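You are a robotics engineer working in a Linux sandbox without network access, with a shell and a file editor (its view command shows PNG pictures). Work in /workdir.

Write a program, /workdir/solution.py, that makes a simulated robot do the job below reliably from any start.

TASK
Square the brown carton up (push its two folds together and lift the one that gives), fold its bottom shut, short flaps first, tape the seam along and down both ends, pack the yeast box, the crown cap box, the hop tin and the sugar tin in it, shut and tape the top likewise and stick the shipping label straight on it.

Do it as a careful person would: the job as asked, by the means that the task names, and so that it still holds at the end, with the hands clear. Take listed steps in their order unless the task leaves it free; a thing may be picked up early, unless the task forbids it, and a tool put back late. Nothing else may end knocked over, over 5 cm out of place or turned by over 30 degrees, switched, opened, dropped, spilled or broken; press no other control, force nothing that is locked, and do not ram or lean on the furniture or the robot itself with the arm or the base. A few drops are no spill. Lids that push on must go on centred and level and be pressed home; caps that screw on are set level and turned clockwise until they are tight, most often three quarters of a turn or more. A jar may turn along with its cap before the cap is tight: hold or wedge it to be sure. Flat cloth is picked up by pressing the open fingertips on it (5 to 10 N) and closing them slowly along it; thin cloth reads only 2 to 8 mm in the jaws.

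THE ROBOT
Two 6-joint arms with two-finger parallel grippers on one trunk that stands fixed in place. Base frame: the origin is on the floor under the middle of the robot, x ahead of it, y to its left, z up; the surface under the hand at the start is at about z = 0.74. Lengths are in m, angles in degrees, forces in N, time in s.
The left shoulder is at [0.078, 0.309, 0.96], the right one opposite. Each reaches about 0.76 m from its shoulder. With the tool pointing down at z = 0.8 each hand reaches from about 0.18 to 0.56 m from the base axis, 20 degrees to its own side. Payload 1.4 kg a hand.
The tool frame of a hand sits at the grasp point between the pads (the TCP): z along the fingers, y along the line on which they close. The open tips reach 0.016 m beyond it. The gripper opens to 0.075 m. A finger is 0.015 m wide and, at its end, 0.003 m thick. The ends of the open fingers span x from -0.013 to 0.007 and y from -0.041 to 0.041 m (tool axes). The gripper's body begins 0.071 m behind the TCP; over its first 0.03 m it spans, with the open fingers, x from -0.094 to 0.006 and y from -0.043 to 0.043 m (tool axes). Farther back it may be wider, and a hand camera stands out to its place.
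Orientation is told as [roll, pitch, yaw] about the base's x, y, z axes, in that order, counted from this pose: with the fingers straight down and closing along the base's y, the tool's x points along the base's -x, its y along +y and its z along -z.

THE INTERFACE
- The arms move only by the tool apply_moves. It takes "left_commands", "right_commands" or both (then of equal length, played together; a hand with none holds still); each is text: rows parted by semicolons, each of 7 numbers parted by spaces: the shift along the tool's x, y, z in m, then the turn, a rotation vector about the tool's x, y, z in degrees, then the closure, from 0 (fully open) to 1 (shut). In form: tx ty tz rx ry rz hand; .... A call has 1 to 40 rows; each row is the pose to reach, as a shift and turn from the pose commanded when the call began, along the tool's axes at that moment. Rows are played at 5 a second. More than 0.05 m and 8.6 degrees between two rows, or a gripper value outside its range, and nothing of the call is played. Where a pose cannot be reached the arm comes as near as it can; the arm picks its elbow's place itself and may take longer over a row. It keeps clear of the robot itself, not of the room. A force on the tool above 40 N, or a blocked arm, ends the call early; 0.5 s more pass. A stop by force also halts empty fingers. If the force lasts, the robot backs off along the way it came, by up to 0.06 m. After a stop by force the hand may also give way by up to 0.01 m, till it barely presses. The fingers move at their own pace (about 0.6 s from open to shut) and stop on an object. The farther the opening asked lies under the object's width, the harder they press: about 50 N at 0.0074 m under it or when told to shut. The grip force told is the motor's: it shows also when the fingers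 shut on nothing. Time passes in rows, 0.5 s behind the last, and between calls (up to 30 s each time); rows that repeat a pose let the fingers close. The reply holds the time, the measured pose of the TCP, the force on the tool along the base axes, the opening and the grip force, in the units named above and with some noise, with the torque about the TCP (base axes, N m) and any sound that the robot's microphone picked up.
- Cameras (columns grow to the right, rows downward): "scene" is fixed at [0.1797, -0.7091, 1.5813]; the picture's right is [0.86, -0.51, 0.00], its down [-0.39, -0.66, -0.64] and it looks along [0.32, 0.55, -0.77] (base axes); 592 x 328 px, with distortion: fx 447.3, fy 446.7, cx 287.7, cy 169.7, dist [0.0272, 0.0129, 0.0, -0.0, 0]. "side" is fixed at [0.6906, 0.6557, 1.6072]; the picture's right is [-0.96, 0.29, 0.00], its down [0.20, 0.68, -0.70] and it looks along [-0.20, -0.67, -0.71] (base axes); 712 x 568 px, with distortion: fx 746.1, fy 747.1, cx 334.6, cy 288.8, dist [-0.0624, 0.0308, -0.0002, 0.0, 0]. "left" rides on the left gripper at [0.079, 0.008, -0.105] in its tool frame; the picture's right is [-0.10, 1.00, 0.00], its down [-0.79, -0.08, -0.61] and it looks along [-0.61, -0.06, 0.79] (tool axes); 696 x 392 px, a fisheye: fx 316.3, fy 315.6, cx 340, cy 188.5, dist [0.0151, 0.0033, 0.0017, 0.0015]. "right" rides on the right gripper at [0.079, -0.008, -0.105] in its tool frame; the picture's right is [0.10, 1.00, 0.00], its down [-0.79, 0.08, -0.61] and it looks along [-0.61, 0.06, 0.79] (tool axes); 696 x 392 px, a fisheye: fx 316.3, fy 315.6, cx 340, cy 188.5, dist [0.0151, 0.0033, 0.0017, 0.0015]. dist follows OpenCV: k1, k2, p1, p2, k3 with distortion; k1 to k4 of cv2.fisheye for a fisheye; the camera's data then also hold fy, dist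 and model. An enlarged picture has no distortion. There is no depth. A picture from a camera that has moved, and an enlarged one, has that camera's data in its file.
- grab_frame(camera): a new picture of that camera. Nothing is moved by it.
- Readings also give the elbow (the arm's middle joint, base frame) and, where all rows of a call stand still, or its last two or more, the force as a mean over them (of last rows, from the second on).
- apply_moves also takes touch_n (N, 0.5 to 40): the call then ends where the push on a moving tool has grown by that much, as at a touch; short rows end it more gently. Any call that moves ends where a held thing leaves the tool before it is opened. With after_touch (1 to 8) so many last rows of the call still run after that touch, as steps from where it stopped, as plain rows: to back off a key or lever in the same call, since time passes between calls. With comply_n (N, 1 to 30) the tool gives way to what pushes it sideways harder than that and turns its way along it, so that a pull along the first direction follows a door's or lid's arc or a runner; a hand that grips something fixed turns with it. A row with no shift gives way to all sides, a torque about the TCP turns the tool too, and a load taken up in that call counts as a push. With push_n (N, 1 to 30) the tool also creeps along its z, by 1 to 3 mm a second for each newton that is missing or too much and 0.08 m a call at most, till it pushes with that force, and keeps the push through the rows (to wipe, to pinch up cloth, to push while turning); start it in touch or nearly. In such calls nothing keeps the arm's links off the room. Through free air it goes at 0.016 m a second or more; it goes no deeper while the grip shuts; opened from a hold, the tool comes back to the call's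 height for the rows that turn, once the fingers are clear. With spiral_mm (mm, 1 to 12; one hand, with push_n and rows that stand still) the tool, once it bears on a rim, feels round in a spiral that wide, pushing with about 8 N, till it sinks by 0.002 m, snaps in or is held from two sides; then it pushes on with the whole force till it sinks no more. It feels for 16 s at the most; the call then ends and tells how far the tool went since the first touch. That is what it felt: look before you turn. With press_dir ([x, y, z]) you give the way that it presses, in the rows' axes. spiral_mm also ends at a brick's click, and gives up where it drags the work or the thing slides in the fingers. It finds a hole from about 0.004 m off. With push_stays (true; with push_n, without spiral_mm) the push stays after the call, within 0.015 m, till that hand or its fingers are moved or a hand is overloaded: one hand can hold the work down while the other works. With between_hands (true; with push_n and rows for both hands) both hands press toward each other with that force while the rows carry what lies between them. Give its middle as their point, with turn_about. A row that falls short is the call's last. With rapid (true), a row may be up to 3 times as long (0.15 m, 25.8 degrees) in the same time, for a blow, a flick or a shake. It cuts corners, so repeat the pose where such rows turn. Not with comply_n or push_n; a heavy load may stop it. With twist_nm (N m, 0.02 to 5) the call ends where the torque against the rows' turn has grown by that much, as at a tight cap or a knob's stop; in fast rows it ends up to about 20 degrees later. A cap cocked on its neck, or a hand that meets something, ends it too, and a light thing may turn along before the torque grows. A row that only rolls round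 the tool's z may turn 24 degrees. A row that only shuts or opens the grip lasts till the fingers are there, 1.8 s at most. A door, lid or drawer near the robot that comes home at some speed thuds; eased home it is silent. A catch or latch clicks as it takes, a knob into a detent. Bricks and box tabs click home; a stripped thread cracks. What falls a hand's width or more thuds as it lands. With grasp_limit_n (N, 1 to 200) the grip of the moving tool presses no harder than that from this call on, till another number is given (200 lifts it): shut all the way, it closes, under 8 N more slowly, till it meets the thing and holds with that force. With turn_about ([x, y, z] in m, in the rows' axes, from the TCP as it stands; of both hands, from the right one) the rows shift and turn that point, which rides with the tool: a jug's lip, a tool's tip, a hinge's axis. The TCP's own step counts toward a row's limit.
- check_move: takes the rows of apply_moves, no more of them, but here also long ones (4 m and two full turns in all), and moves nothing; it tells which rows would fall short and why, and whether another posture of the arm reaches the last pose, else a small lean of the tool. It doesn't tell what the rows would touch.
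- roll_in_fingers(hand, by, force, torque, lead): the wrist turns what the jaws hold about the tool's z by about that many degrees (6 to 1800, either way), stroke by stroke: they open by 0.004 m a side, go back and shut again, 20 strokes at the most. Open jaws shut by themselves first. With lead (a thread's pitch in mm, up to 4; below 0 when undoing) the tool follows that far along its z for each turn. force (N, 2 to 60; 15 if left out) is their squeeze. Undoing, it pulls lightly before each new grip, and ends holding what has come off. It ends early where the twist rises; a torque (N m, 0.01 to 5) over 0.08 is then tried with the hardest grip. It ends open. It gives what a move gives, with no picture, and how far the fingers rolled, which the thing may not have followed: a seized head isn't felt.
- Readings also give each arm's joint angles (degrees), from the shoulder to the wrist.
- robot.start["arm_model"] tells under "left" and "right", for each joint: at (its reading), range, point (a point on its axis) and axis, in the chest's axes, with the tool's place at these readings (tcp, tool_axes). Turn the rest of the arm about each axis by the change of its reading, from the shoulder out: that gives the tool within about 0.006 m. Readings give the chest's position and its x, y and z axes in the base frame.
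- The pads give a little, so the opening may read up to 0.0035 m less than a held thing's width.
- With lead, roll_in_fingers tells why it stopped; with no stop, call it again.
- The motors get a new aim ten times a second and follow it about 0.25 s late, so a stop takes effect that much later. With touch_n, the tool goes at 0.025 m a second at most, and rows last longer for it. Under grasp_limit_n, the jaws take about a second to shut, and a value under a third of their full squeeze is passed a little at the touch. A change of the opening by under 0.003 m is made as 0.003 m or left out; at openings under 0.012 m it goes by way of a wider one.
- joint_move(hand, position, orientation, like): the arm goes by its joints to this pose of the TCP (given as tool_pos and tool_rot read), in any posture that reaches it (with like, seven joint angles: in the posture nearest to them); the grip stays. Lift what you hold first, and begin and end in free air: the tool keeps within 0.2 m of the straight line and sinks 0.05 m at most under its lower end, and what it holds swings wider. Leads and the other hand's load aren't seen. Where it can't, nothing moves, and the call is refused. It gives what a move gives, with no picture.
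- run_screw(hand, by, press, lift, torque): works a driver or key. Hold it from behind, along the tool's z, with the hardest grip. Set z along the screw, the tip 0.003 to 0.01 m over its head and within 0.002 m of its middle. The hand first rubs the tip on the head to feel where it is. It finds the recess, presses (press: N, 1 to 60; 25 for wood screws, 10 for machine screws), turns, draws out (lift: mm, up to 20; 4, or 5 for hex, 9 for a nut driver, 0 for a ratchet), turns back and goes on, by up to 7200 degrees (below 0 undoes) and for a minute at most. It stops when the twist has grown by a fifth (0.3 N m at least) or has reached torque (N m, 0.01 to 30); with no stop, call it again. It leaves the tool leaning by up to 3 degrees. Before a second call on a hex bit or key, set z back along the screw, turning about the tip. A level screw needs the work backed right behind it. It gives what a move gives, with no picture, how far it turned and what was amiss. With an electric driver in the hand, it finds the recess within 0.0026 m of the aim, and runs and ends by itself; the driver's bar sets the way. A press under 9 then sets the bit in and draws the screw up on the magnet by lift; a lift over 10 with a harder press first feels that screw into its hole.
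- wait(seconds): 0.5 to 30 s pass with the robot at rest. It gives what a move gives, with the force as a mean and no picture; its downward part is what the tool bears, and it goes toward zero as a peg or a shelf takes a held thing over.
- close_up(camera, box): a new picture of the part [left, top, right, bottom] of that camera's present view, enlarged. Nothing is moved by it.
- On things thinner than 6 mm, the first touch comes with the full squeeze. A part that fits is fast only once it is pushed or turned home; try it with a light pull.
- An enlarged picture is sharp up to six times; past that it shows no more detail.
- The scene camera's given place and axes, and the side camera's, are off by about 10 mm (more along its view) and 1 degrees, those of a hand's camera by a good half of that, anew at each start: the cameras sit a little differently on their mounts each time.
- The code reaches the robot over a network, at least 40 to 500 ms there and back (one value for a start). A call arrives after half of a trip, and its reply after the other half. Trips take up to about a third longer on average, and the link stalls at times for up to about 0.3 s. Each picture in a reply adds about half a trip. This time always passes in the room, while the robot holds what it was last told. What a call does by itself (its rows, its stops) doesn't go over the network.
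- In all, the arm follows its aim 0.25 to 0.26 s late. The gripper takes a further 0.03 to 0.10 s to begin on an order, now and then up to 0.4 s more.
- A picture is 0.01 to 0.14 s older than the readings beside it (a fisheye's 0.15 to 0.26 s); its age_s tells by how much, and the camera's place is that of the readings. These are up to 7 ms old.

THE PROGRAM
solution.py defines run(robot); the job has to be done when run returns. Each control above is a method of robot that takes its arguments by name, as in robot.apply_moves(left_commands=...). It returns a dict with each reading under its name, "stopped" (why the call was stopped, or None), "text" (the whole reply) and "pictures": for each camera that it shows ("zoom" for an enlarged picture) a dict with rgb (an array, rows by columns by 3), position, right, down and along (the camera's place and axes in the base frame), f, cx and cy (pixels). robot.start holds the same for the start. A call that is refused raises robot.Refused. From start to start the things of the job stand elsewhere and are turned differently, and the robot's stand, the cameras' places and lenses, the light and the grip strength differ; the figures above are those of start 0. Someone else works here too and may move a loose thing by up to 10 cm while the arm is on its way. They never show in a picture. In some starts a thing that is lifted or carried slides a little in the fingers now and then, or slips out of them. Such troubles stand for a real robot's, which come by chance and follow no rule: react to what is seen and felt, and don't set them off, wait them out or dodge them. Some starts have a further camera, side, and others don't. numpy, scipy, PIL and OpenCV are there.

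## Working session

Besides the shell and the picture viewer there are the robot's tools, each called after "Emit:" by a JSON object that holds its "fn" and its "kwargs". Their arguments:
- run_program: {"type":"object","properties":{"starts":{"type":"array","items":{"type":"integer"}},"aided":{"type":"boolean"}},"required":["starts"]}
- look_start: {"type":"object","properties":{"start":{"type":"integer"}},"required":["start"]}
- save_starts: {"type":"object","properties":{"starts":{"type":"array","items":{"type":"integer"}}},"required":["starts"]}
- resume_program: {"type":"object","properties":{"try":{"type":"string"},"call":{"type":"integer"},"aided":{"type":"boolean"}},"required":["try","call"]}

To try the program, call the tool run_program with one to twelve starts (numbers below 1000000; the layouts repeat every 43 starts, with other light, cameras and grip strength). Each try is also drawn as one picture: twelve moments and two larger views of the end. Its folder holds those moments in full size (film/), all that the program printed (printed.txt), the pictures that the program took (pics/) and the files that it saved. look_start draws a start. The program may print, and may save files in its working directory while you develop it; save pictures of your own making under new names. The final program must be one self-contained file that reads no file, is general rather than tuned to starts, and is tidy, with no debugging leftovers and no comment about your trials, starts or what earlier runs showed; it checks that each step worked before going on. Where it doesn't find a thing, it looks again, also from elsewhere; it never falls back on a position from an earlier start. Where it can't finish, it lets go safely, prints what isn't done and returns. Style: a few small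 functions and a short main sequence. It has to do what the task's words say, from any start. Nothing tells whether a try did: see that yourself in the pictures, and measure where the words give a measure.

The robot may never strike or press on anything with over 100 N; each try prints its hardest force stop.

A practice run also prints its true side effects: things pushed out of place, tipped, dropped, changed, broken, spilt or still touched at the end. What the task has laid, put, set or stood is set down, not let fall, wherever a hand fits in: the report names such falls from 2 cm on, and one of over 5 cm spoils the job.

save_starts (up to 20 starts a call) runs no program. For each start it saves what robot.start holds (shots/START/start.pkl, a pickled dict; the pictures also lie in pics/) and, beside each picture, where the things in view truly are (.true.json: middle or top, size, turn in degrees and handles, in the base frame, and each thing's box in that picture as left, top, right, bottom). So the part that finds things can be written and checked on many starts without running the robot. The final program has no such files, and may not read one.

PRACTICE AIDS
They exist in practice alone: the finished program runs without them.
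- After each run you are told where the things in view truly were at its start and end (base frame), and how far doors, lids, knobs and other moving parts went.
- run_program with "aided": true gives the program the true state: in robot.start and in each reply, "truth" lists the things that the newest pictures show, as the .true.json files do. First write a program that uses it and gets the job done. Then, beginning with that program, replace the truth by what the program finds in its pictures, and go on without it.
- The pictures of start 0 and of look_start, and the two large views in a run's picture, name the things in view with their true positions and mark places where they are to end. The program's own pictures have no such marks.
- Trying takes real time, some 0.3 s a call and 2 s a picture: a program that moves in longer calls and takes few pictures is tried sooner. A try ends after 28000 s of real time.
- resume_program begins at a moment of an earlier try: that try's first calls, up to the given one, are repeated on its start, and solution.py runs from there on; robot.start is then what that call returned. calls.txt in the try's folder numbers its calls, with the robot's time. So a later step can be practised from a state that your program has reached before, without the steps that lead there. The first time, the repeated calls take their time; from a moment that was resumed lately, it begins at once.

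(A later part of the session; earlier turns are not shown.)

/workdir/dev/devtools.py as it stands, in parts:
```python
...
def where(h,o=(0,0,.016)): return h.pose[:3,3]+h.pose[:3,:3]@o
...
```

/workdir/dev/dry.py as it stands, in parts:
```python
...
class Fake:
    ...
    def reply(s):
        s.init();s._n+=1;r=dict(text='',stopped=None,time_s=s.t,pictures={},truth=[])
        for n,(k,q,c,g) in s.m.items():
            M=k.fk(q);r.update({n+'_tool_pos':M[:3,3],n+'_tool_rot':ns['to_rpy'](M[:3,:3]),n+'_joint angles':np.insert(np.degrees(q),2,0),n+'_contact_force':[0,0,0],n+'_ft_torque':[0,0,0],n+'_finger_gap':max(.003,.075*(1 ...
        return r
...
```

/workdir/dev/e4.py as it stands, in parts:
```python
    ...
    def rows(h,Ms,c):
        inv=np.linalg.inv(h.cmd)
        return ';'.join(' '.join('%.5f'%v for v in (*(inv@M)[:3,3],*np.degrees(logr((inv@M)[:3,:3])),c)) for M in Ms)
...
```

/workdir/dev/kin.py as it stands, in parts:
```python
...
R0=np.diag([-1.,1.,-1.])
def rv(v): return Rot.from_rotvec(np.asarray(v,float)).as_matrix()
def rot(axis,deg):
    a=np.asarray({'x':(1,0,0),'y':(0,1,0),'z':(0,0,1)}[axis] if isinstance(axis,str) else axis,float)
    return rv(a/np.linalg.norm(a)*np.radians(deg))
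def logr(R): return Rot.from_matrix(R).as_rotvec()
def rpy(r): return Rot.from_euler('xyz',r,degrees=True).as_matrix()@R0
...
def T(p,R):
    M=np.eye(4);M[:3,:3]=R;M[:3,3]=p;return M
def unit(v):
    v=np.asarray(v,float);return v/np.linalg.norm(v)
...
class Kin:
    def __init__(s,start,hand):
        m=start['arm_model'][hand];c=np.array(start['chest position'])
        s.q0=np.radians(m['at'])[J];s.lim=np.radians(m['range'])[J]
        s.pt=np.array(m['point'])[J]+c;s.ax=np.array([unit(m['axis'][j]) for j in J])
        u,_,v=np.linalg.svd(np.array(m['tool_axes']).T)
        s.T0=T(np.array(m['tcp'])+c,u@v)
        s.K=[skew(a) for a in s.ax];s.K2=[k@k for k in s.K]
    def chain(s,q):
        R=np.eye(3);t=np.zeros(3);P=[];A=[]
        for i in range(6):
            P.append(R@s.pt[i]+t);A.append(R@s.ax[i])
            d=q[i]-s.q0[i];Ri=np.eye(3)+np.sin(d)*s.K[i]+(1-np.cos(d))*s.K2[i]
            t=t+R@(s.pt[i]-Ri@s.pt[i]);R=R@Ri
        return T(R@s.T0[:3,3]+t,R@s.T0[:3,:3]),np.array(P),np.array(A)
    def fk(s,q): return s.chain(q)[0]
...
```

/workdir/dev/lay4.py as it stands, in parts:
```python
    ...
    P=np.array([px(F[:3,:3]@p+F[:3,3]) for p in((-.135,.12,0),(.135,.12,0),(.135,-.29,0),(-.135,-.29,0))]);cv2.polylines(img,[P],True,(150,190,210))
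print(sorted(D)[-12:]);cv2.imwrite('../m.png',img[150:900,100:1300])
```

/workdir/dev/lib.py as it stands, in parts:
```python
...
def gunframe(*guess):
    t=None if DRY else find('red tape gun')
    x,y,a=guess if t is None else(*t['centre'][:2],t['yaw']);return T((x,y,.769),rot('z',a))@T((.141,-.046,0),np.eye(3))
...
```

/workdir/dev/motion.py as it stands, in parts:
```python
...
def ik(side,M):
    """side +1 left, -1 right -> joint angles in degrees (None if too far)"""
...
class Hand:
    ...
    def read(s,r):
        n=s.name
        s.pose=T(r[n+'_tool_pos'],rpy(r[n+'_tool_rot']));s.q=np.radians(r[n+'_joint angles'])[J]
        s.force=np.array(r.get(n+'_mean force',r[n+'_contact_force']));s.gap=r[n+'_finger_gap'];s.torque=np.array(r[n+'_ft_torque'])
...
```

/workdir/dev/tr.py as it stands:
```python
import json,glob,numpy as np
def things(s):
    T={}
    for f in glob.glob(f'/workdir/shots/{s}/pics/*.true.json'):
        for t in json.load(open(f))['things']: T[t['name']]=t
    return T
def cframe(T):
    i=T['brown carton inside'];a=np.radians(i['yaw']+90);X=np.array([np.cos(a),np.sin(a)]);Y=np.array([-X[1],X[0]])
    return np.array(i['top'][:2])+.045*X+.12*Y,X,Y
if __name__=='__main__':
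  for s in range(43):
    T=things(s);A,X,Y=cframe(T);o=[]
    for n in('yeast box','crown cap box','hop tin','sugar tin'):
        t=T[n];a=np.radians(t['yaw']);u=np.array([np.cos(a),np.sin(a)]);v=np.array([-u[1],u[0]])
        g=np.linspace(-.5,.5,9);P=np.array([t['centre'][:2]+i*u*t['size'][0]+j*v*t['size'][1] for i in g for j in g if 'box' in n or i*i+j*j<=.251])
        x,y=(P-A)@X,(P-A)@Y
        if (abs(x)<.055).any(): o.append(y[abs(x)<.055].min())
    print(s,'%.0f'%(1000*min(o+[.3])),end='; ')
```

```bash
cd /workdir/dev; cat > vis.py <<'E'
import cv2
from scipy import ndimage
def move(M,P): return np.asarray(P,float)@M[:3,:3].T+M[:3,3]
def inv(M): return T(-M[:3,:3].T@M[:3,3],M[:3,:3].T)
def nudge(d): return T(d[:3],rv(d[3:6]))
class View:
    def __init__(s,p):
        s.rgb=p['rgb'];s.f=np.array((p['f'],p.get('fy',p['f'])));s.c=np.array((p['cx'],p['cy']))
        s.k=p.get('dist',(0,0,0,0,0));s.fish=p.get('model')=='fisheye'
        u,_,v=np.linalg.svd(np.c_[p['right'],p['down'],p['along']]);s.pose=T(p['position'],u@v)
        c=cv2.GaussianBlur(s.rgb.astype(np.float32),(0,0),.6);n=c.sum(2)+20
        s.tone=np.dstack(((c[...,0]-c[...,2])/n,(c[...,1]-(c[...,0]+c[...,2])/2)/n,n/765))
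    def project(s,P,pose=None):
        x,y,z=move(inv(s.pose if pose is None else pose),P).T;k=s.k
        if s.fish:
            r=np.hypot(x,y)+1e-12;t=np.arctan2(r,z);g=t*(1+k[0]*t**2+k[1]*t**4+k[2]*t**6+k[3]*t**8)/r
        else:
            z=np.maximum(z,1e-3);r2=np.minimum((x*x+y*y)/z**2,2);g=(1+k[0]*r2+k[1]*r2**2)/z
        return np.stack(((g*x).T,(g*y).T),-1)*s.f+s.c
    def sample(s,img,uv):
        uv=uv.astype(np.float32);return cv2.remap(img,uv[...,0],uv[...,1],cv2.INTER_LINEAR,borderMode=cv2.BORDER_CONSTANT,borderValue=(np.nan,)*4)
DIM=np.array((.12,.085,.116,.081,.0855,.0855))
def panels(F,shear=90,up=(0,0,0,0),down=(0,0,0,0),D=DIM):
    """walls and flaps of the carton about its middle F as (pose, half sizes); flaps in the order -y, +x, +y, -x"""
    e=np.array((-np.cos(np.radians(shear)),np.sin(np.radians(shear)),0));out=[]
    for i,(c,a) in enumerate(((-.085*e,0),((.12,0,0),180-shear),(.085*e,180),((-.12,0,0),-shear))):
        W=F@T(c,rot('z',a))@T((0,-.002,0),np.eye(3));h=(.0507,.0468)[i%2];out.append((W,(D[i%2],.002,h)))
        for k,b in((1,up[i]),(-1,down[i])):
            out.append((W@T((0,0,k*h),rot('x',-k*b))@T((0,0,k*D[4+i%2]/2),np.eye(3)),(D[2+i%2],.002,D[4+i%2]/2)))
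    return np.array([o[0] for o in out]),np.array([o[1] for o in out])
def hits(eye,P,solids):
    """for each ray from eye through P and each block, how far along it enters (inf: not at all)"""
    M,H=solids;o=np.einsum('mi,mij->mj',eye-M[:,:3,3],M[:,:3,:3]);d=np.einsum('ni,mij->nmj',P-eye,M[:,:3,:3])+1e-12
    a,b=(-H-o)/d,(H-o)/d;t=np.minimum(a,b).max(2)
    return np.where((t<np.maximum(a,b).min(2))&(t>0),t,np.inf)
def outline(eye,solids,step=.005,clear=.012):
    """points on the blocks' common outline as seen from eye: block, place on it (in half sizes), way outward"""
    K,U,N=[],[],[]
    for k,(M,H) in enumerate(zip(*solids)):
        o=move(inv(M),eye)
        for a in range(3):
            b,c=(a+1)%3,(a+2)%3;n=int(2*H[a]/step)
            for i in(-1,1):
                for j in(-1,1):
                    if n and (i*o[b]>H[b])!=(j*o[c]>H[c]):
                        u=np.zeros((n,3));u[:,a]=(np.arange(n)+.5)*2/n-1;u[:,b]=i;u[:,c]=j
                        w=unit(np.cross(np.eye(3)[a],u[0]*H-o));w*=np.sign(w@(u[0]*H))
                        K+=[k]*n;U+=list(u);N+=[M[:3,:3]@w]*n
    K,U,N=np.array(K),np.array(U),np.array(N);P=place(solids,K,U);r=np.linalg.norm(P-eye,axis=1)[:,None]
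    free=np.all([np.isinf(hits(eye,P+g*r*N,solids)).all(1) for g in(3e-4,clear/2,clear)],0)
    return K[free],U[free],N[free]*r[free]
def place(solids,K,U): return np.einsum('nij,nj->ni',solids[0][K,:3,:3],U*solids[1][K])+solids[0][K,:3,3]
def edges(v,P,N,reach):
    """where brown turns to the table's blue near each point P, along the way N: pixel, normal, found"""
    uv=v.project(P);n=v.project(P+1e-3*N)-uv;n/=np.linalg.norm(n,axis=1)[:,None]
    t=np.arange(-reach-4,reach+4.1,.5);w=v.sample(v.tone,uv[:,None]+t[:,None]*n[:,None])
    a=np.clip(w[...,0],-.1,.12);ins=ndimage.uniform_filter1d(np.nan_to_num(a),5,axis=1)
    score=np.nan_to_num(ins[:,4:-12]-ins[:,12:-4]+0*a[:,:-16]+0*a[:,16:])-.02*np.abs(t[8:-8])/reach
    i=score.argmax(1)+8;r=np.arange(len(i));seg=w[r[:,None],i[:,None]+np.arange(-8,9),0]
    hi,lo=seg[:,:3].mean(1),seg[:,-3:].mean(1)
    d=t[i]-4.25+.5*np.clip((seg-lo[:,None])/(hi-lo+1e-9)[:,None],0,1).sum(1)
    return uv+d[:,None]*n,n,(hi>.08)&(lo<-.06)
E
cat > c2.py <<'E'
import pickle,glob,sys
exec(open('kin.py').read());exec(open('vis.py').read())
from scipy.optimize import least_squares
from PIL import Image
np.set_printoptions(precision=2,suppress=True,linewidth=200)
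import tr
def flatframe(x,y,a): return T((x,y,.74),rot('z',a))@T((0,-.085,.007),np.array([(0,1,0),(0,0,1),(1,0,0)]).T)
def flat_truth(s):
    c=tr.things(s)['brown carton'];return flatframe(*c['centre'][:2],c['yaw']+90)
def fitcam(v,S,reaches=(40,15,5,3)):
    for reach in reaches:
        K,U,N=outline(v.pose[:3,3],S);P=place(S,K,U);uv,n,ok=edges(v,P,N,reach)
        f=lambda d:np.r_[((v.project(P[ok],v.pose@nudge(d))-uv[ok])*n[ok]).sum(1),d[:3]*(300 if reach>10 else 1)]
        r=least_squares(f,np.zeros(6),loss='soft_l1' if reach>10 else 'cauchy',f_scale=reach/8,x_scale=.01);v.pose=v.pose@nudge(r.x)
    return K[ok],U[ok],uv[ok],n[ok],r
def draw(v,S,uv,k=2):
    im=cv2.resize(v.rgb,None,fx=k,fy=k,interpolation=cv2.INTER_CUBIC);K,U,N=outline(v.pose[:3,3],S)
    for P,c in((v.project(place(S,K,U)),(255,255,0)),(uv,(255,0,0))):
        for p in P: cv2.circle(im,tuple(int(x) for x in((p+.5)*k-.5)*16),12,c,-1,cv2.LINE_AA,4)
    return im
if __name__=='__main__':
  out={}
  for s in(13,3,32,2):
    S=panels(flat_truth(s),2);o=[]
    for f in sorted(glob.glob(f'../runs/060_start{s}/s*_[lr]*.pkl')):
        p,t,qL,qR,ML,MR=pickle.load(open(f,'rb'));v=View(p);C0=v.pose.copy();left='left' in f
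        if f.endswith('o.pkl'): continue
        K,U,uv,n,r=fitcam(v,S);sd=np.sqrt(np.diag(np.linalg.inv(r.jac.T@r.jac)))
        o.append(dict(f=f,left=left,q=qL if left else qR,M=ML if left else MR,C0=C0,C=v.pose,K=K,U=U,uv=uv,n=n,p={k:x for k,x in p.items() if k!='rgb'}))
        if s==13: print(f[-14:],len(K),'rms %.2f'%np.sqrt(np.mean(r.fun**2)),(inv(C0)@v.pose)[:3,3]*1000,np.degrees(logr((inv(C0)@v.pose)[:3,:3])),'sd',sd[:3].max()*1000//.1/10)
        if s==13 and 's10' in f: Image.fromarray(draw(v,S,uv)).save('../m.png')
    out[s]=o
  pickle.dump(out,open('c2.pkl','wb'))
E
time python3 c2.py | awk 'NR%3==1'
```

```text
3/s02_left.pkl 223 rms 0.20 [ 13.01  -4.22 -15.37] [-0.02 -2.65  4.67] sd 1.4
3/s05_left.pkl 239 rms 0.25 [ 13.74  -6.6  -13.47] [-0.33 -2.37  4.71] sd 1.8
/s08_lefth.pkl 182 rms 0.22 [ 11.94  -7.48 -14.29] [-0.35 -2.47  4.71] sd 3.3
3/s11_left.pkl 186 rms 0.26 [ 16.65 -11.03 -16.59] [-0.84 -3.11  4.59] sd 1.9
3/s14_left.pkl 214 rms 0.23 [ 13.26  -9.56 -18.65] [-0.48 -2.8   4.26] sd 3.3
3/s17_left.pkl 166 rms 0.36 [ 13.25  -7.68 -16.71] [-0.51 -2.43  4.82] sd 2.1
3/s20_left.pkl 160 rms 0.19 [ 13.83  -7.48 -16.34] [-0.17 -2.83  5.02] sd 2.5
3/s23_left.pkl 244 rms 0.20 [ 20.99   0.13 -13.25] [ 0.14 -3.88  4.53] sd 1.9
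3/s26_left.pkl 215 rms 0.26 [ 17.1    0.28 -14.25] [ 0.53 -3.13  4.12] sd 1.5
/s29_lefth.pkl 163 rms 0.15 [ 14.77   1.4  -12.4 ] [ 0.46 -3.07  4.45] sd 3.4
3/s32_left.pkl 187 rms 0.23 [ 15.02  -1.22 -14.58] [ 0.62 -3.14  4.28] sd 1.6
/s36_right.pkl 191 rms 0.31 [13.33 -3.93  2.04] [-1.52 -5.51  4.37] sd 2.4
/s39_right.pkl 185 rms 0.29 [9.96 5.88 5.3 ] [-1.47 -3.71  5.13] sd 2.6
/s42_right.pkl 204 rms 0.20 [13.98  8.98  4.21] [-0.83 -3.85  4.82] sd 3.5
/s45_right.pkl 217 rms 0.30 [10.33  2.13  1.8 ] [-0.99 -4.45  3.86] sd 1.1
/s48_right.pkl 178 rms 0.18 [19.56  4.95 -3.14] [ 0.97 -4.32  4.64] sd 2.6
s51_righth.pkl 136 rms 0.28 [15.09  0.97 -5.82] [ 0.9  -4.45  4.44] sd 2.3
/s54_right.pkl 120 rms 0.68 [ 74.59  20.02 -13.86] [  3.12 -10.84   4.45] sd 42.6
/s57_right.pkl 210 rms 0.31 [21.02  4.93  0.49] [ 1.78 -5.07  5.12] sd 1.3
/s60_right.pkl 217 rms 0.27 [21.06  5.92  2.18] [ 1.86 -5.36  5.05] sd 1.1
s63_righth.pkl 184 rms 0.23 [29.87 11.27  0.64] [ 2.14 -5.73  3.67] sd 5.4
/s66_right.pkl 164 rms 0.18 [7.64 3.54 3.32] [-1.47 -3.38  5.36] sd 4.1
real	0m16.893s
user	0m16.765s
sys	0m0.162s
```

View /workdir/m.png

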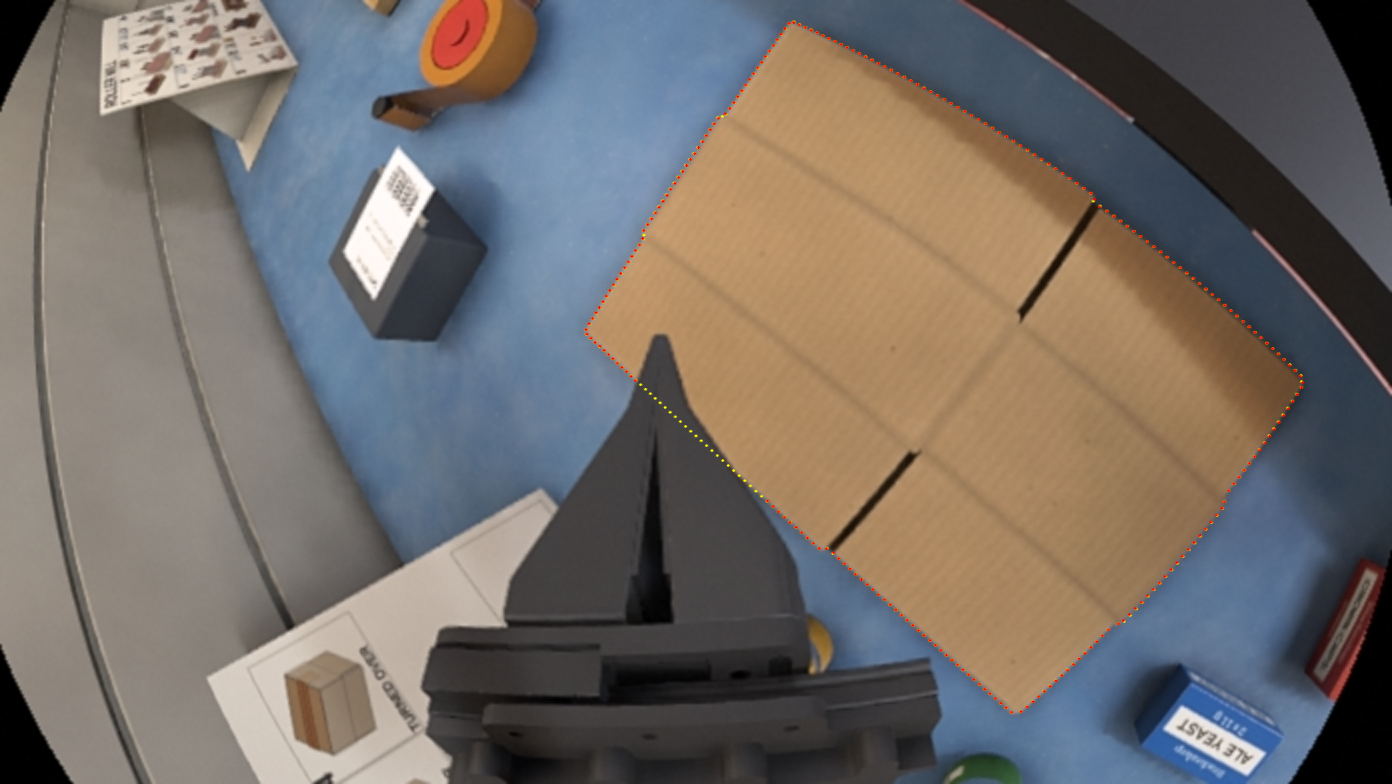

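```bash
cd /workdir/dev; cat > c3.py <<'E'
from c2 import *
import c2
D=pickle.load(open('c2.pkl','rb'))
class V(View):
    def __init__(s,p): s.f=np.array((p['f'],p['fy']));s.c=np.array((p['cx'],p['cy']));s.k=p['dist'];s.fish=True
def grav(P,A,M):
    "rough gravity torques"
    pts=[(P[1]+P[2])/2,(P[2]+P[3])/2,P[3]*.5+P[4]*.5,P[4]*.5+P[5]*.5,M[:3,3]-.11*M[:3,2]+.01*M[:3,0]];m=[1.3,1.,.45,.4,.7]
    return np.array([sum(np.cross(pts[k]-P[j],(0,0,-9.8*m[k]))@A[j] for k in range(max(j-1,0),5)) for j in range(6)])
def prep(s):
    st=pickle.load(open(f'../shots/{s}/start.pkl','rb'));kin={True:Kin(st,'left'),False:Kin(st,'right')}
    O=[o for o in D[s] if len(o['K'])>125]
    for o in O:
        k=kin[o['left']];M,P,A=k.chain(o['q']);o.update(P=P,A=A,tau=grav(P,A,M),v=V(o['p']),kin=k,Mk=M)
    return O
def true_cam(o,dq,mount,base):
    return nudge(base)@o['kin'].fk(o['q']+dq)@inv(o['Mk'])@o['C0']@nudge(mount)
def fit(s,terms,O=None):
    O=O or prep(s);F=flat_truth(s);sizes=dict(off=6,mount=6,base=6,flex=6,lash=6,gain=6,s2=12);n=sum(sizes[t] for t in terms)
    def un(x):
        o={t:np.zeros(k) for t,k in sizes.items()};i=0
        for t in terms: o[t]=x[i:i+sizes[t]];i+=sizes[t]
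        return o
    def cam(o,x):
        u=un(x[4+n*o['left']:][:n]);return true_cam(o,u['off']+u['flex']*o['tau']+u['lash']*np.tanh(o['tau']/.05)+u['gain']*o['q']+u['s2'][:6]*np.sin(2*o['q'])+u['s2'][6:]*np.cos(2*o['q']),u['mount'],u['base'])
    def f(x):
        S=panels(T((x[0],x[1],0),np.eye(3))@F@T((0,0,0),rot('y',np.degrees(x[2]))),2);r=[]
        for o in O: r.append(((o['v'].project(place(S,o['K'][::2],o['U'][::2]),cam(o,x))-o['uv'][::2])*o['n'][::2]).sum(1)-x[3]*100)
        return np.r_[np.concatenate(r),x[:3]*(2000,2000,200),x[4:]*20]
    r=least_squares(f,np.zeros(4+2*n),loss='soft_l1',f_scale=.5,x_scale=.01,max_nfev=25)
    print(s,terms,'rms %.2f'%np.sqrt(np.mean(r.fun**2)),'carton',r.x[:4]*(1e3,1e3,57.3,100))
    for side in(1,0): print('    ',*['%s %s'%(t,v*((1e3,)*3+(57.3,)*3 if t in('mount','base') else 57.3)) for t,v in un(r.x[4+n*side:][:n]).items() if t in terms])
    return [(o,cam(o,r.x)) for o in O]
if __name__=='__main__':
  for s in(13,3):
    for terms in(['off','mount'],['off','mount','flex'],['off','mount','base'],['off','mount','gain']): fit(s,terms)
E
time python3 c3.py
```

```text
13 ['off', 'mount'] rms 0.98 carton [-3.83  1.24 -0.43 -0.67]
     off [ 0.37  0.64 -0.48  0.35  0.05 -8.92] mount [ -5.38  -4.18 -21.44  -0.38   2.43  -2.71]
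     off [-0.03 -0.42  0.58 -0.07  1.   -0.13] mount [17.04  3.91 -1.84 -0.27 -4.67  5.36]
13 ['off', 'mount', 'flex'] rms 0.84 carton [-5.74  1.12 -0.44 -0.49]
     off [ 0.53 -0.8   0.04 -0.16  0.04 -4.78] mount [  4.46  -5.16 -20.33  -0.23  -0.14   0.43] flex [0.   0.08 0.09 0.28 0.51 0.91]
     off [ 0.06 -1.47  1.49 -0.39  0.98  0.28] mount [16.3   4.12 -1.86 -0.08 -4.44  5.08] flex [-0.    0.09 -0.05  0.41  0.42  0.26]
13 ['off', 'mount', 'base'] rms 0.70 carton [-0.   0.  -0.  -1.2]
     off [-0.13  1.63 -0.68  0.17 -0.03 -5.19] mount [  3.29  -3.88 -22.11  -0.32   0.2    0.11] base [16.01 -5.51 -0.72 -0.18 -1.15 -0.15]
     off [ 0.03  1.21  0.31 -0.57  0.95  1.59] mount [14.28  2.91 -4.03 -0.44 -3.73  4.03] base [24.23 -0.26 -2.47  0.26 -1.58  0.39]
13 ['off', 'mount', 'gain'] rms 0.78 carton [-4.44  0.62 -0.45 -0.05]
     off [  0.83   0.71   1.03   0.17   0.06 -15.76] mount [-21.83  -2.05 -19.13  -0.39   6.68  -8.15] gain [-0.43 -0.4  -0.58 -0.42 -0.02 -0.04]
     off [-0.01 -0.61  2.46 -0.46  0.62  2.56] mount [10.66  3.82 -2.58 -0.37 -2.93  3.17] gain [-0.12  0.03 -0.47 -0.45  0.25 -0.1 ]
3 ['off', 'mount'] rms 1.25 carton [ 7.22 10.65  1.71 -0.59]
     off [-1.95  1.08 -0.77  0.49 -0.07 15.87] mount [29.56  2.09  9.02 -0.35 -8.71 11.44]
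     off [ 0.54  1.21 -0.65 -3.76 -2.29 34.39] mount [-60.18  14.05   4.73  -1.12  18.66 -22.83]
3 ['off', 'mount', 'flex'] rms 0.92 carton [ 5.36  9.78  1.57 -0.01]
     off [-1.71 -0.63 -0.73 -0.14 -0.09 15.15] mount [28.31  1.67 11.41  0.04 -8.32 10.87] flex [ 0.    0.1   0.22  0.37  0.8  -0.16]
     off [ 0.53 -0.4   0.14 -4.41 -2.3   5.93] mount [-0.58  4.31 -2.3  -1.06  0.95 -0.49] flex [-0.    0.12  0.09  0.15  0.2   0.21]
3 ['off', 'mount', 'base'] rms 0.81 carton [-0.    0.    0.   -1.08]
     off [-0.07  1.38 -0.88  0.48 -0.15  2.5 ] mount [ 1.17  0.12  7.63 -0.29 -0.32  0.67] base [16.95 -1.44 -4.6  -0.19 -1.15 -0.21]
     off [-0.32  1.46 -0.58 -4.2  -2.49  3.2 ] mount [ 5.95  2.15 -0.69 -1.2  -0.93  2.14] base [  1.61 -15.06  -1.91  -0.51  -1.14  -0.33]
3 ['off', 'mount', 'gain'] rms 0.91 carton [5.26 6.97 1.3  0.34]
     off [-1.08  1.2   1.24  0.34  0.    8.33] mount [13.93  0.88  9.53 -0.26 -4.07  5.43] gain [-0.51 -0.73 -0.8  -0.59 -0.09  0.01]
     off [ 0.1  -0.02  2.33 -4.16 -2.17  6.66] mount [-2.64  5.06 -1.47 -1.05  1.47 -0.96] gain [ 0.32  0.24 -0.6  -0.42 -0.02  0.  ]
real	0m52.502s
user	1m9.761s
sys	0m0.088s
```

```bash
cd /workdir/dev; python3 - <<'E'
import re
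s=open('c3.py').read()
s=s.replace("return nudge(base)@o['kin']","S=T(o['kin'].pt[0]*(1,1,0)+(0,0,.96),np.eye(3));return S@nudge(base)@inv(S)@o['kin']")
s=s.replace("x[4:]*20]","x[4:]*np.tile(np.concatenate([np.full(sizes[t],20.) if t!='mount' else np.array((20,20,20,20,200,200.)) for t in terms]),2)]")
s=s[:s.index("if __name__")]
open('c3.py','w').write(s)
E
cat > c4.py <<'E'
from c3 import *
for s in(13,3,32,2):
    O=prep(s)
    for terms in(['off','mount','base','flex'],['off','mount','base','flex','lash'])[:1+(s==13)]: res=fit(s,terms,O)
    if s==13:
      for o,C in res:
        if 'h.' in o['f'] : print(o['f'][-14:],np.degrees(o['q']),(inv(C)@o['C'])[:3,3]*1000,np.degrees(logr((inv(C)@o['C'])[:3,:3])))
E
time python3 c4.py
```

```text
13 ['off', 'mount', 'base', 'flex'] rms 0.57 carton [ 0.    0.   -0.   -0.77]
     off [ 0.04  0.22 -0.03 -0.3  -0.05 -5.11] mount [  3.94  -4.7  -20.24  -0.03   0.06   0.03] base [-0.86 -3.58 -0.09 -0.03 -1.06 -0.04] flex [-0.    0.05  0.05  0.36  0.89  0.51]
     off [ 0.19  0.44  0.65 -0.93  0.95  6.68] mount [ 2.33  1.3  -2.36 -0.13 -0.5  -0.03] base [ 0.3  -4.17 -0.91  0.28 -1.47  0.19] flex [-0.    0.06  0.02  0.52  0.8   0.32]
13 ['off', 'mount', 'base', 'flex', 'lash'] rms 0.54 carton [-0.    0.   -0.   -0.67]
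     off [ 0.05  0.11 -0.01 -0.35 -0.03 -5.14] mount [  3.83  -4.39 -20.48  -0.03   0.09  -0.03] base [-0.3  -3.69 -0.43 -0.09 -1.08 -0.05] flex [0.   0.06 0.07 0.34 0.69 1.15] lash [-0.    0.11 -0.01 -0.01  0.08 -0.14]
     off [ 0.18  0.13  0.5  -1.21  0.95  6.5 ] mount [ 2.5   1.92 -3.3  -0.19 -0.56  0.07] base [ 0.82 -3.65 -1.66  0.32 -1.52  0.18] flex [-0.    0.07  0.03  0.36  0.45  1.46] lash [-0.    0.13  0.5   0.11  0.09 -0.18]
/s07_lefth.pkl [46.3  6.9 84.7 58.2 74.1 62.4] [-1.54  0.78  3.22] [ 0.28  0.26 -0.01]
/s08_lefth.pkl [46.1  7.9 84.  57.5 73.6 62.2] [-1.5   2.3   4.46] [ 0.31  0.38 -0.15]
/s18_lefth.pkl [ 49.   11.1 128.4  -4.8  83.3  80.8] [-3.5  -0.22  1.67] [0.21 0.54 0.01]
/s19_lefth.pkl [ 48.8  11.8 128.   -5.5  82.9  80.5] [-3.69  0.5   2.82] [ 0.15  0.7  -0.08]
/s29_lefth.pkl [ 50.2  37.5  60.2  78.6  91.  -35.4] [0.62 1.66 3.47] [ 0.12 -0.19  0.04]
/s30_lefth.pkl [ 49.9  38.4  60.1  78.3  90.6 -36.1] [ 2.49 -0.08  3.12] [ 0.13 -0.2  -0.24]
s40_righth.pkl [ 38.8  -2.4 109.9  54.   72.8 101. ] [-0.78  3.31  2.16] [ 0.52  0.06 -0.11]
s41_righth.pkl [ 38.6  -2.1 109.8  53.4  72.5 100.6] [0.85 4.89 2.75] [ 0.53 -0.13  0.12]
s51_righth.pkl [ 48.4 -10.2 137.6  36.8  90.8 -60.2] [-4.32  1.13 -0.22] [0.03 0.66 0.46]
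s52_righth.pkl [ 47.7  -9.5 137.5  35.4  90.2 -61.1] [-4.22  0.92 -0.1 ] [0.1  0.47 0.69]
s62_righth.pkl [ 70.4   4.9 101.1  57.8 129.2 -68.1] [8.71 4.9  2.5 ] [ 0.5  -0.75 -0.75]
s63_righth.pkl [ 69.8   5.3 100.8  56.9 128.7 -68.8] [9.06 4.31 2.32] [ 0.71 -0.77 -0.56]
3 ['off', 'mount', 'base', 'flex'] rms 0.68 carton [ 0.    0.    0.01 -0.44]
     off [ 0.01  0.2  -0.64  0.12 -0.16  1.76] mount [ 0.42 -0.65  9.82  0.01  0.    0.15] base [ 0.06 -0.01 -2.4  -0.09 -0.78 -0.01] flex [ 0.    0.06  0.09  0.4   0.77 -0.06]
     off [-0.41 -0.64  0.61 -4.29 -2.52  5.6 ] mount [ 0.39  3.73 -0.91 -1.04  0.65  0.11] base [-16.51  -3.41  -2.12  -0.64  -0.86  -0.41] flex [ 0.    0.09 -0.01  0.14  0.03  0.28]
32 ['off', 'mount', 'base', 'flex'] rms 0.60 carton [ 0.   -0.03 -0.   -0.29]
     off [ 0.19 -0.42 -0.51 -3.28  0.26  0.12] mount [ 4.17  4.82 -5.5  -0.87  0.1   0.42] base [-12.93  -0.54   0.13   0.12  -0.55  -0.19] flex [0.   0.08 0.08 0.35 0.76 0.38]
     off [-0.43 -0.27  0.54  2.84 -1.06 -5.2 ] mount [ 2.71  0.07 -7.02  0.3   0.37  0.03] base [12.98  7.92 -7.86 -0.29 -1.24 -0.42] flex [-0.    0.06  0.03  0.42  0.92  0.01]
2 ['off', 'mount', 'base', 'flex'] rms 0.64 carton [-0.    0.01 -0.02 -0.27]
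     off [-0.26 -1.19  0.94 -0.11 -2.46  2.27] mount [  2.89 -10.27   4.56   0.44   0.1   -0.41] base [ 1.34  5.18 -5.16  0.12 -1.13  0.27] flex [0.   0.08 0.01 0.48 1.08 0.48]
     off [ 0.16  0.24 -0.38  2.48  0.16 -2.83] mount [-2.71 -2.54 -4.68 -0.11  0.96 -0.95] base [ 9.62  1.83 -5.11 -0.02 -1.04  0.16] flex [0.   0.05 0.09 0.27 0.7  0.04]
real	0m53.027s
user	1m4.062s
sys	0m0.148s
```

```bash
cd /workdir/dev
cat > c5.py <<'E'
from c2 import *
import json
ims=[];rows=[]
xs=np.arange(1.0,.12,-.004);ys=np.arange(.64,-.8,-.004);P=np.stack([*np.meshgrid(xs,ys,indexing='ij')],-1);P=np.dstack([P,np.full(P.shape[:2],.74)]).reshape(-1,3)
for s in range(43):
    st=pickle.load(open(f'../shots/{s}/start.pkl','rb'));t=tr.things(s);blue=np.zeros((len(xs),len(ys)),bool);acc=np.zeros((len(xs),len(ys),3),np.uint8)
    for c in('scene','side'):
        v=View(st['pictures'][c]);uv=v.project(P).reshape(len(xs),len(ys),2);w=v.sample(v.tone,uv);im=cv2.remap(v.rgb,*uv.astype(np.float32).transpose(2,0,1),cv2.INTER_LINEAR)
        good=np.nan_to_num(w[...,2])>(.25 if c=='side' else 0);acc[good]=im[good];blue|=np.nan_to_num(w[...,0])<-.1
    ye=ys[np.argmax(blue[(xs>.3)&(xs<.7)].mean(0)>.15)];xe=xs[::-1][np.argmax(blue[:,(ys<.25)&(ys>-.5)].mean(1)[::-1]>.1)]
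    g=t.get('red tape gun',{}).get('centre',[0,0]);rows.append((s,round(ye,2),round(xe,2),g[:2],st['chest position'][2]))
    for p in((.42,0),(.3,.3)): cv2.circle(acc,(int((.64-p[1])/.004),int((1-p[0])/.004)),2,(255,255,0),-1)
    cv2.putText(acc,str(s),(3,14),0,.5,(255,255,0));ims.append(acc)
print(rows)
Image.fromarray(np.vstack([np.hstack(ims[i:i+4]) for i in range(0,20,4)])).save('../m.png')
E
python3 c5.py | sed 's/np.float64//g'
```

```text
[(0, (0.36), (0.19), [0, 0], 0.9599), (1, (0.53), (0.23), [0, 0], 0.9601), (2, (0.52), (0.18), [0, 0], 0.96), (3, (0.57), (0.15), [0, 0], 0.96), (4, (0.46), (0.24), [0.449, -0.498], 0.96), (5, (0.5), (0.28), [0, 0], 0.96), (6, (0.56), (0.3), [0, 0], 0.9599), (7, (0.52), (0.17), [0, 0], 0.9601), (8, (0.51), (0.17), [0.399, -0.448], 0.96), (9, (0.51), (0.3), [0, 0], 0.96), (10, (0.46), (0.18), [0, 0], 0.96), (11, (0.47), (0.23), [0, 0], 0.9601), (12, (0.57), (0.3), [0, 0], 0.96), (13, (0.47), (0.14), [0, 0], 0.96), (14, (0.58), (0.29), [0, 0], 0.9601), (15, (0.51), (0.24), [0.449, -0.448], 0.9601), (16, (0.45), (0.23), [0, 0], 0.96), (17, (0.45), (0.2), [0, 0], 0.9599), (18, (0.42), (0.18), [0, 0], 0.9598), (19, (0.41), (0.23), [0, 0], 0.9602), (20, (0.52), (0.3), [0, 0], 0.9599), (21, (0.38), (0.18), [0, 0], 0.96), (22, (0.5), (0.2), [0, 0], 0.9599), (23, (0.52), (0.22), [0, 0], 0.96), (24, (0.43), (0.24), [0, 0], 0.9599), (25, (0.42), (0.17), [0, 0], 0.9601), (26, (0.56), (0.24), [0, 0], 0.96), (27, (0.42), (0.28), [0, 0], 0.96), (28, (0.43), (0.34), [0, 0], 0.9601), (29, (0.53), (0.24), [0, 0], 0.9599), (30, (0.51), (0.12), [0, 0], 0.9599), (31, (0.48), (0.24), [0, 0], 0.9601), (32, (0.52), (0.18), [0, 0], 0.9601), (33, (0.54), (0.19), [0.399, -0.448], 0.96), (34, (0.52), (0.2), [0.399, -0.448], 0.9601), (35, (0.47), (0.28),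 [0, 0], 0.9599), (36, (0.36), (0.25), [0, 0], 0.96), (37, (0.59), (0.25), [0, 0], 0.96), (38, (0.52), (0.2), [0, 0], 0.9599), (39, (0.52), (0.2), [0, 0], 0.96), (40, (0.45), (0.19), [0, 0], 0.9599), (41, (0.43), (0.19), [0, 0], 0.9599), (42, (0.36), (0.24), [0, 0], 0.9601)]
```

View /workdir/m.png

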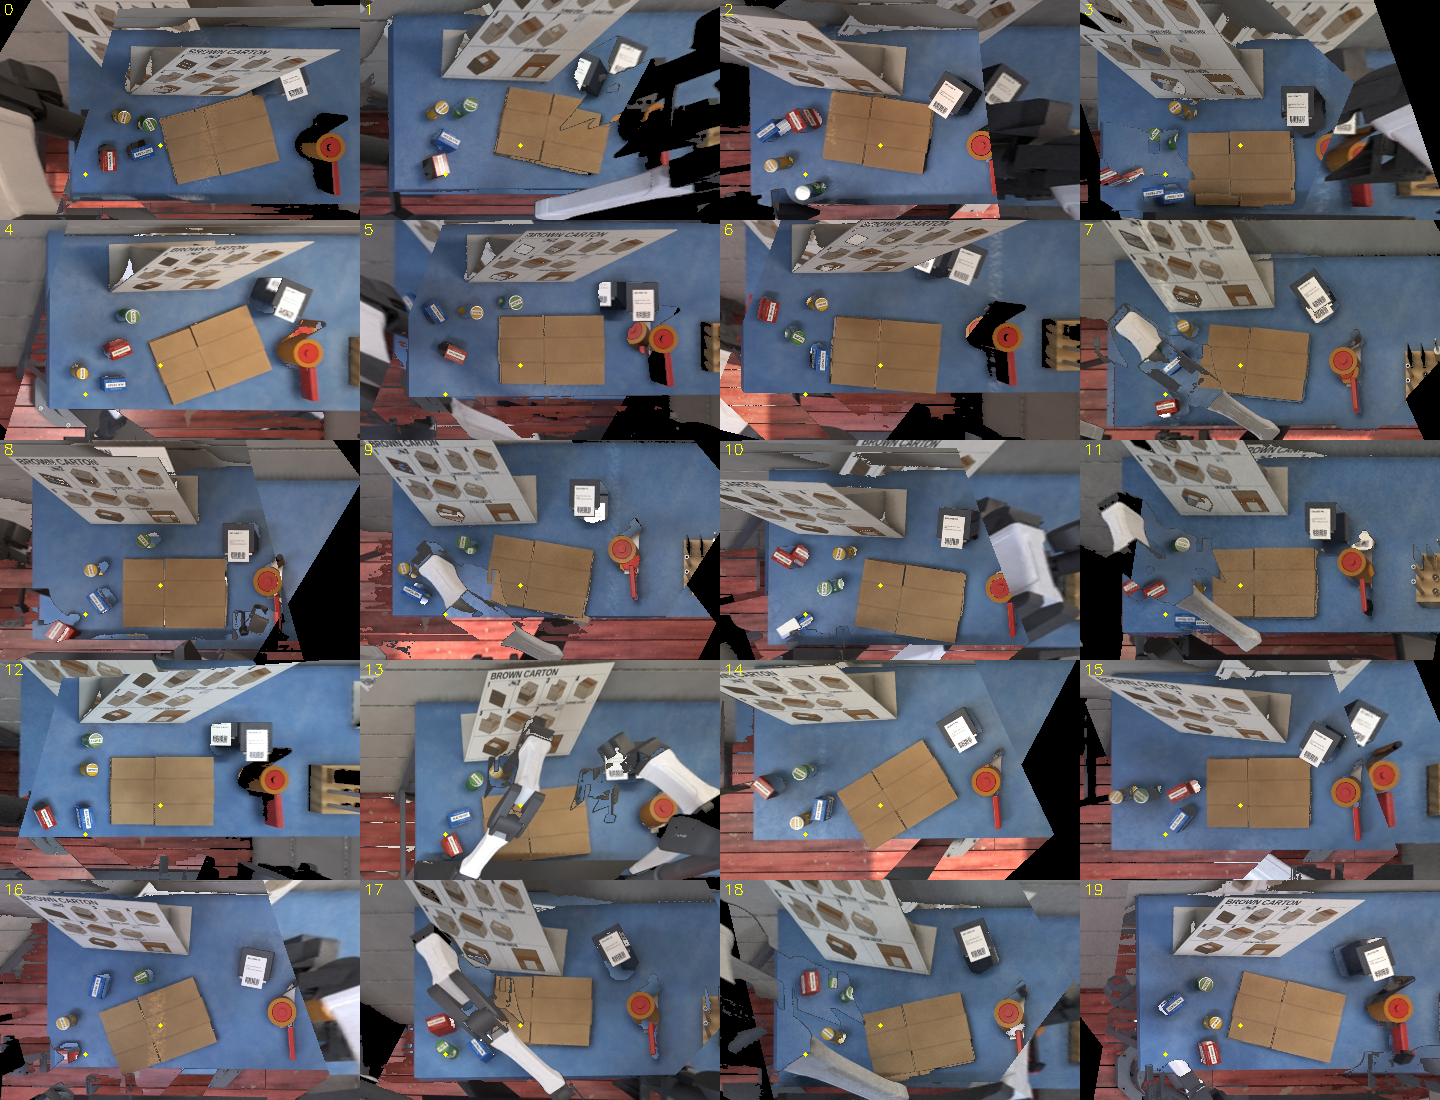

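```bash
cd /workdir/dev
cat > c6.py <<'E'
from c2 import *
exec(open('motion.py').read().split('def between')[0])
def chain(side,q,G=(.02,.264,.25224,.24017,.074,.1664,.044)):
    Z=rv((0,0,-side*q[0]));r,n,up=Z.T;P=[np.array((.06,.3*side,.96))];P.append(P[0]+G[0]*r)
    for length,a in((G[1],q[1]),(G[2],q[1]+q[2]-G[3]),(G[4],q[1]+q[2]+q[3])): P.append(P[-1]+length*(np.sin(a)*r+np.cos(a)*up))
    W=rv(n*(q[1]+q[2]+q[3]-np.pi))@Z@R0;a5=-side*W[:,0];W=rv(a5*(q[4]-np.pi/2))@W;a6=-side*W[:,2];W=rv(a6*q[5])@W
    return T(P[4]+W@(G[6],0,G[5]),W),np.array(P+P[4:]),np.array((-side*up,n,n,n,a5,a6))
if __name__=='__main__':
  D=pickle.load(open('c2.pkl','rb'));O=[o for s in D for o in D[s]]
  def f(G): return np.concatenate([np.r_[(M[:3,3]-o['M'][:3,3])*1e3,np.degrees(logr(M[:3,:3].T@o['M'][:3,:3]))] for o in O for M in[chain(1 if o['left'] else -1,o['q'],G)[0]]])
  G=(.02,.264,.25224,.24017,.074,.1664,.044);e=f(G).reshape(-1,6);L=np.array([o['left'] for o in O]);print(e[L].std(0),e[~L].std(0),e.mean(0))
  r=least_squares(f,G);print(r.x.round(5).tolist(),r.fun.reshape(-1,6).std(0))
  print(max(np.abs(ik(1 if o['left'] else -1,o['M'])-np.degrees(o['q'])).max() for o in O))
  for l in(1,0):
    X=np.array([np.r_[(inv(o['M'])@o['C0'])[:3,3]*1e3,np.degrees(logr((inv(o['M'])@o['C0'])[:3,:3]))] for o in O if o['left']==l]);print(X.mean(0),X.std(0))
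  ims=[]
  for s in range(8):
    for c in('left','right'):
        a=np.array(Image.open(f'../shots/{s}/pics/000_{c}.png'));ims.append(cv2.resize(a[130:230,220:470],None,fx=1.6,fy=1.6,interpolation=cv2.INTER_CUBIC))
  Image.fromarray(np.vstack([np.hstack(ims[i:i+4]) for i in range(0,16,4)])).save('../m.png')
E
python3 c6.py
```

```text
[0.22 0.19 0.27 0.05 0.05 0.05] [0.21 0.21 0.23 0.05 0.05 0.05] [ 0.05 -0.02 -0.1  -0.    0.    0.  ]
[0.0199, 0.26399, 0.25231, 0.24041, 0.07396, 0.16635, 0.04398] [0.21 0.2  0.25 0.05 0.05 0.05]
0.2505302937153928
[  78.24    7.7  -103.23  -28.44  -31.37   91.78] [1.54 0.6  1.96 0.09 0.09 0.09]
[  79.27   -7.91 -105.27  -30.56  -27.73   81.07] [0.47 0.53 0.38 0.07 0.08 0.1 ]
```

View /workdir/m.png

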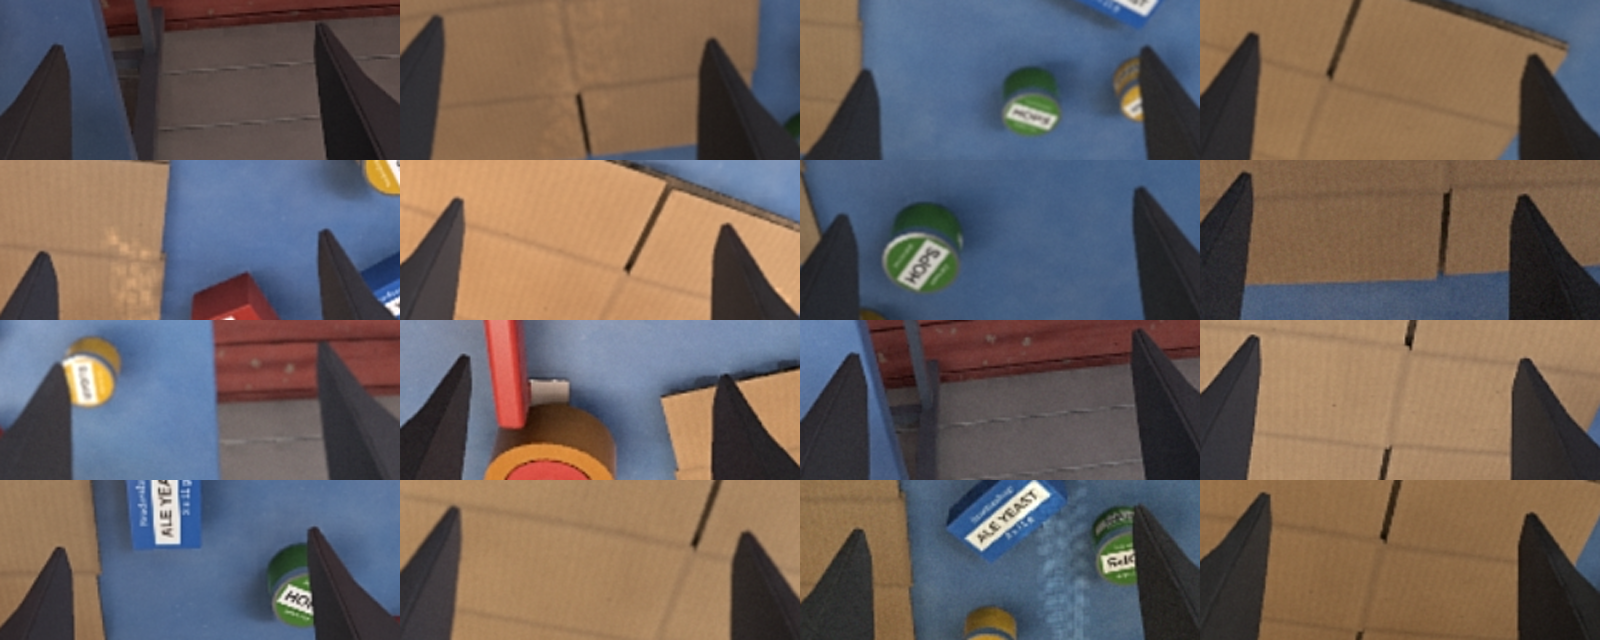

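```bash
cd /workdir/dev; cat > c7.py <<'E'
from c6 import *
def apexes(views):
    m=np.max([np.hypot(v.tone[...,0],v.tone[...,1])*(v.tone[...,2]>.1)+(v.tone[...,2]>.55) for v in views],0);out=[]
    for a,b in((200,342),(342,490)):
        dark=ndimage.binary_opening(m[110:260,a:b]<.1,iterations=1);lab,_=ndimage.label(dark);k=np.bincount(lab[-1][lab[-1]>0]).argmax()
        y,x=np.nonzero(lab==k);top=y<y.min()+4;out.append((x[top].mean()+a,y[top].mean()+110-1.7,(y<y.min()+20).sum()))
    return np.array(out)
if __name__=='__main__':
  X=[]
  for s in range(43):
    st=pickle.load(open(f'../shots/{s}/start.pkl','rb'))
    for c in('left','right'):
        v=View(st['pictures'][c]);M=T(st[c+'_tool_pos'],rpy(st[c+'_tool_rot']));C=inv(M)@v.pose
        try: a=apexes([v])
        except: continue
        if a[:,2].max()>330 or a[:,2].min()<150 or a[:,1].min()<112: continue
        P=[least_squares(lambda p:v.project(np.array([(*p,.016)]),C)[0]-u[:2],(0,0)).x for u in a];X.append((c=='left',*np.ravel(P)*1e3,*C[:3,3]*1e3,*a[:,2]))
  X=np.array(X)
  for l in(0,1): Y=X[X[:,0]==l];print(len(Y),Y.mean(0),Y.std(0))
  print((X[:,4]-X[:,2]).mean(),(X[:,4]-X[:,2]).std(),(X[:,3]-X[:,1]).mean(),(X[:,3]-X[:,1]).std())
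E
python3 c7.py
```

```text
27 [   0.      4.68  -40.91    5.     39.05   79.15   -7.77 -105.39  265.41  269.33] [ 0.    4.45  4.53  5.68  9.63  0.49  0.48  0.18 28.37 26.77]
25 [   1.      5.32  -39.2     6.29   38.98   79.14    7.82 -103.68  287.48  265.4 ] [ 0.    5.69  3.46  6.62  4.66  1.03  0.49  1.12 28.19 23.59]
79.1058155674335 8.539462018274945 0.6330205865796119 4.368804523932051
```

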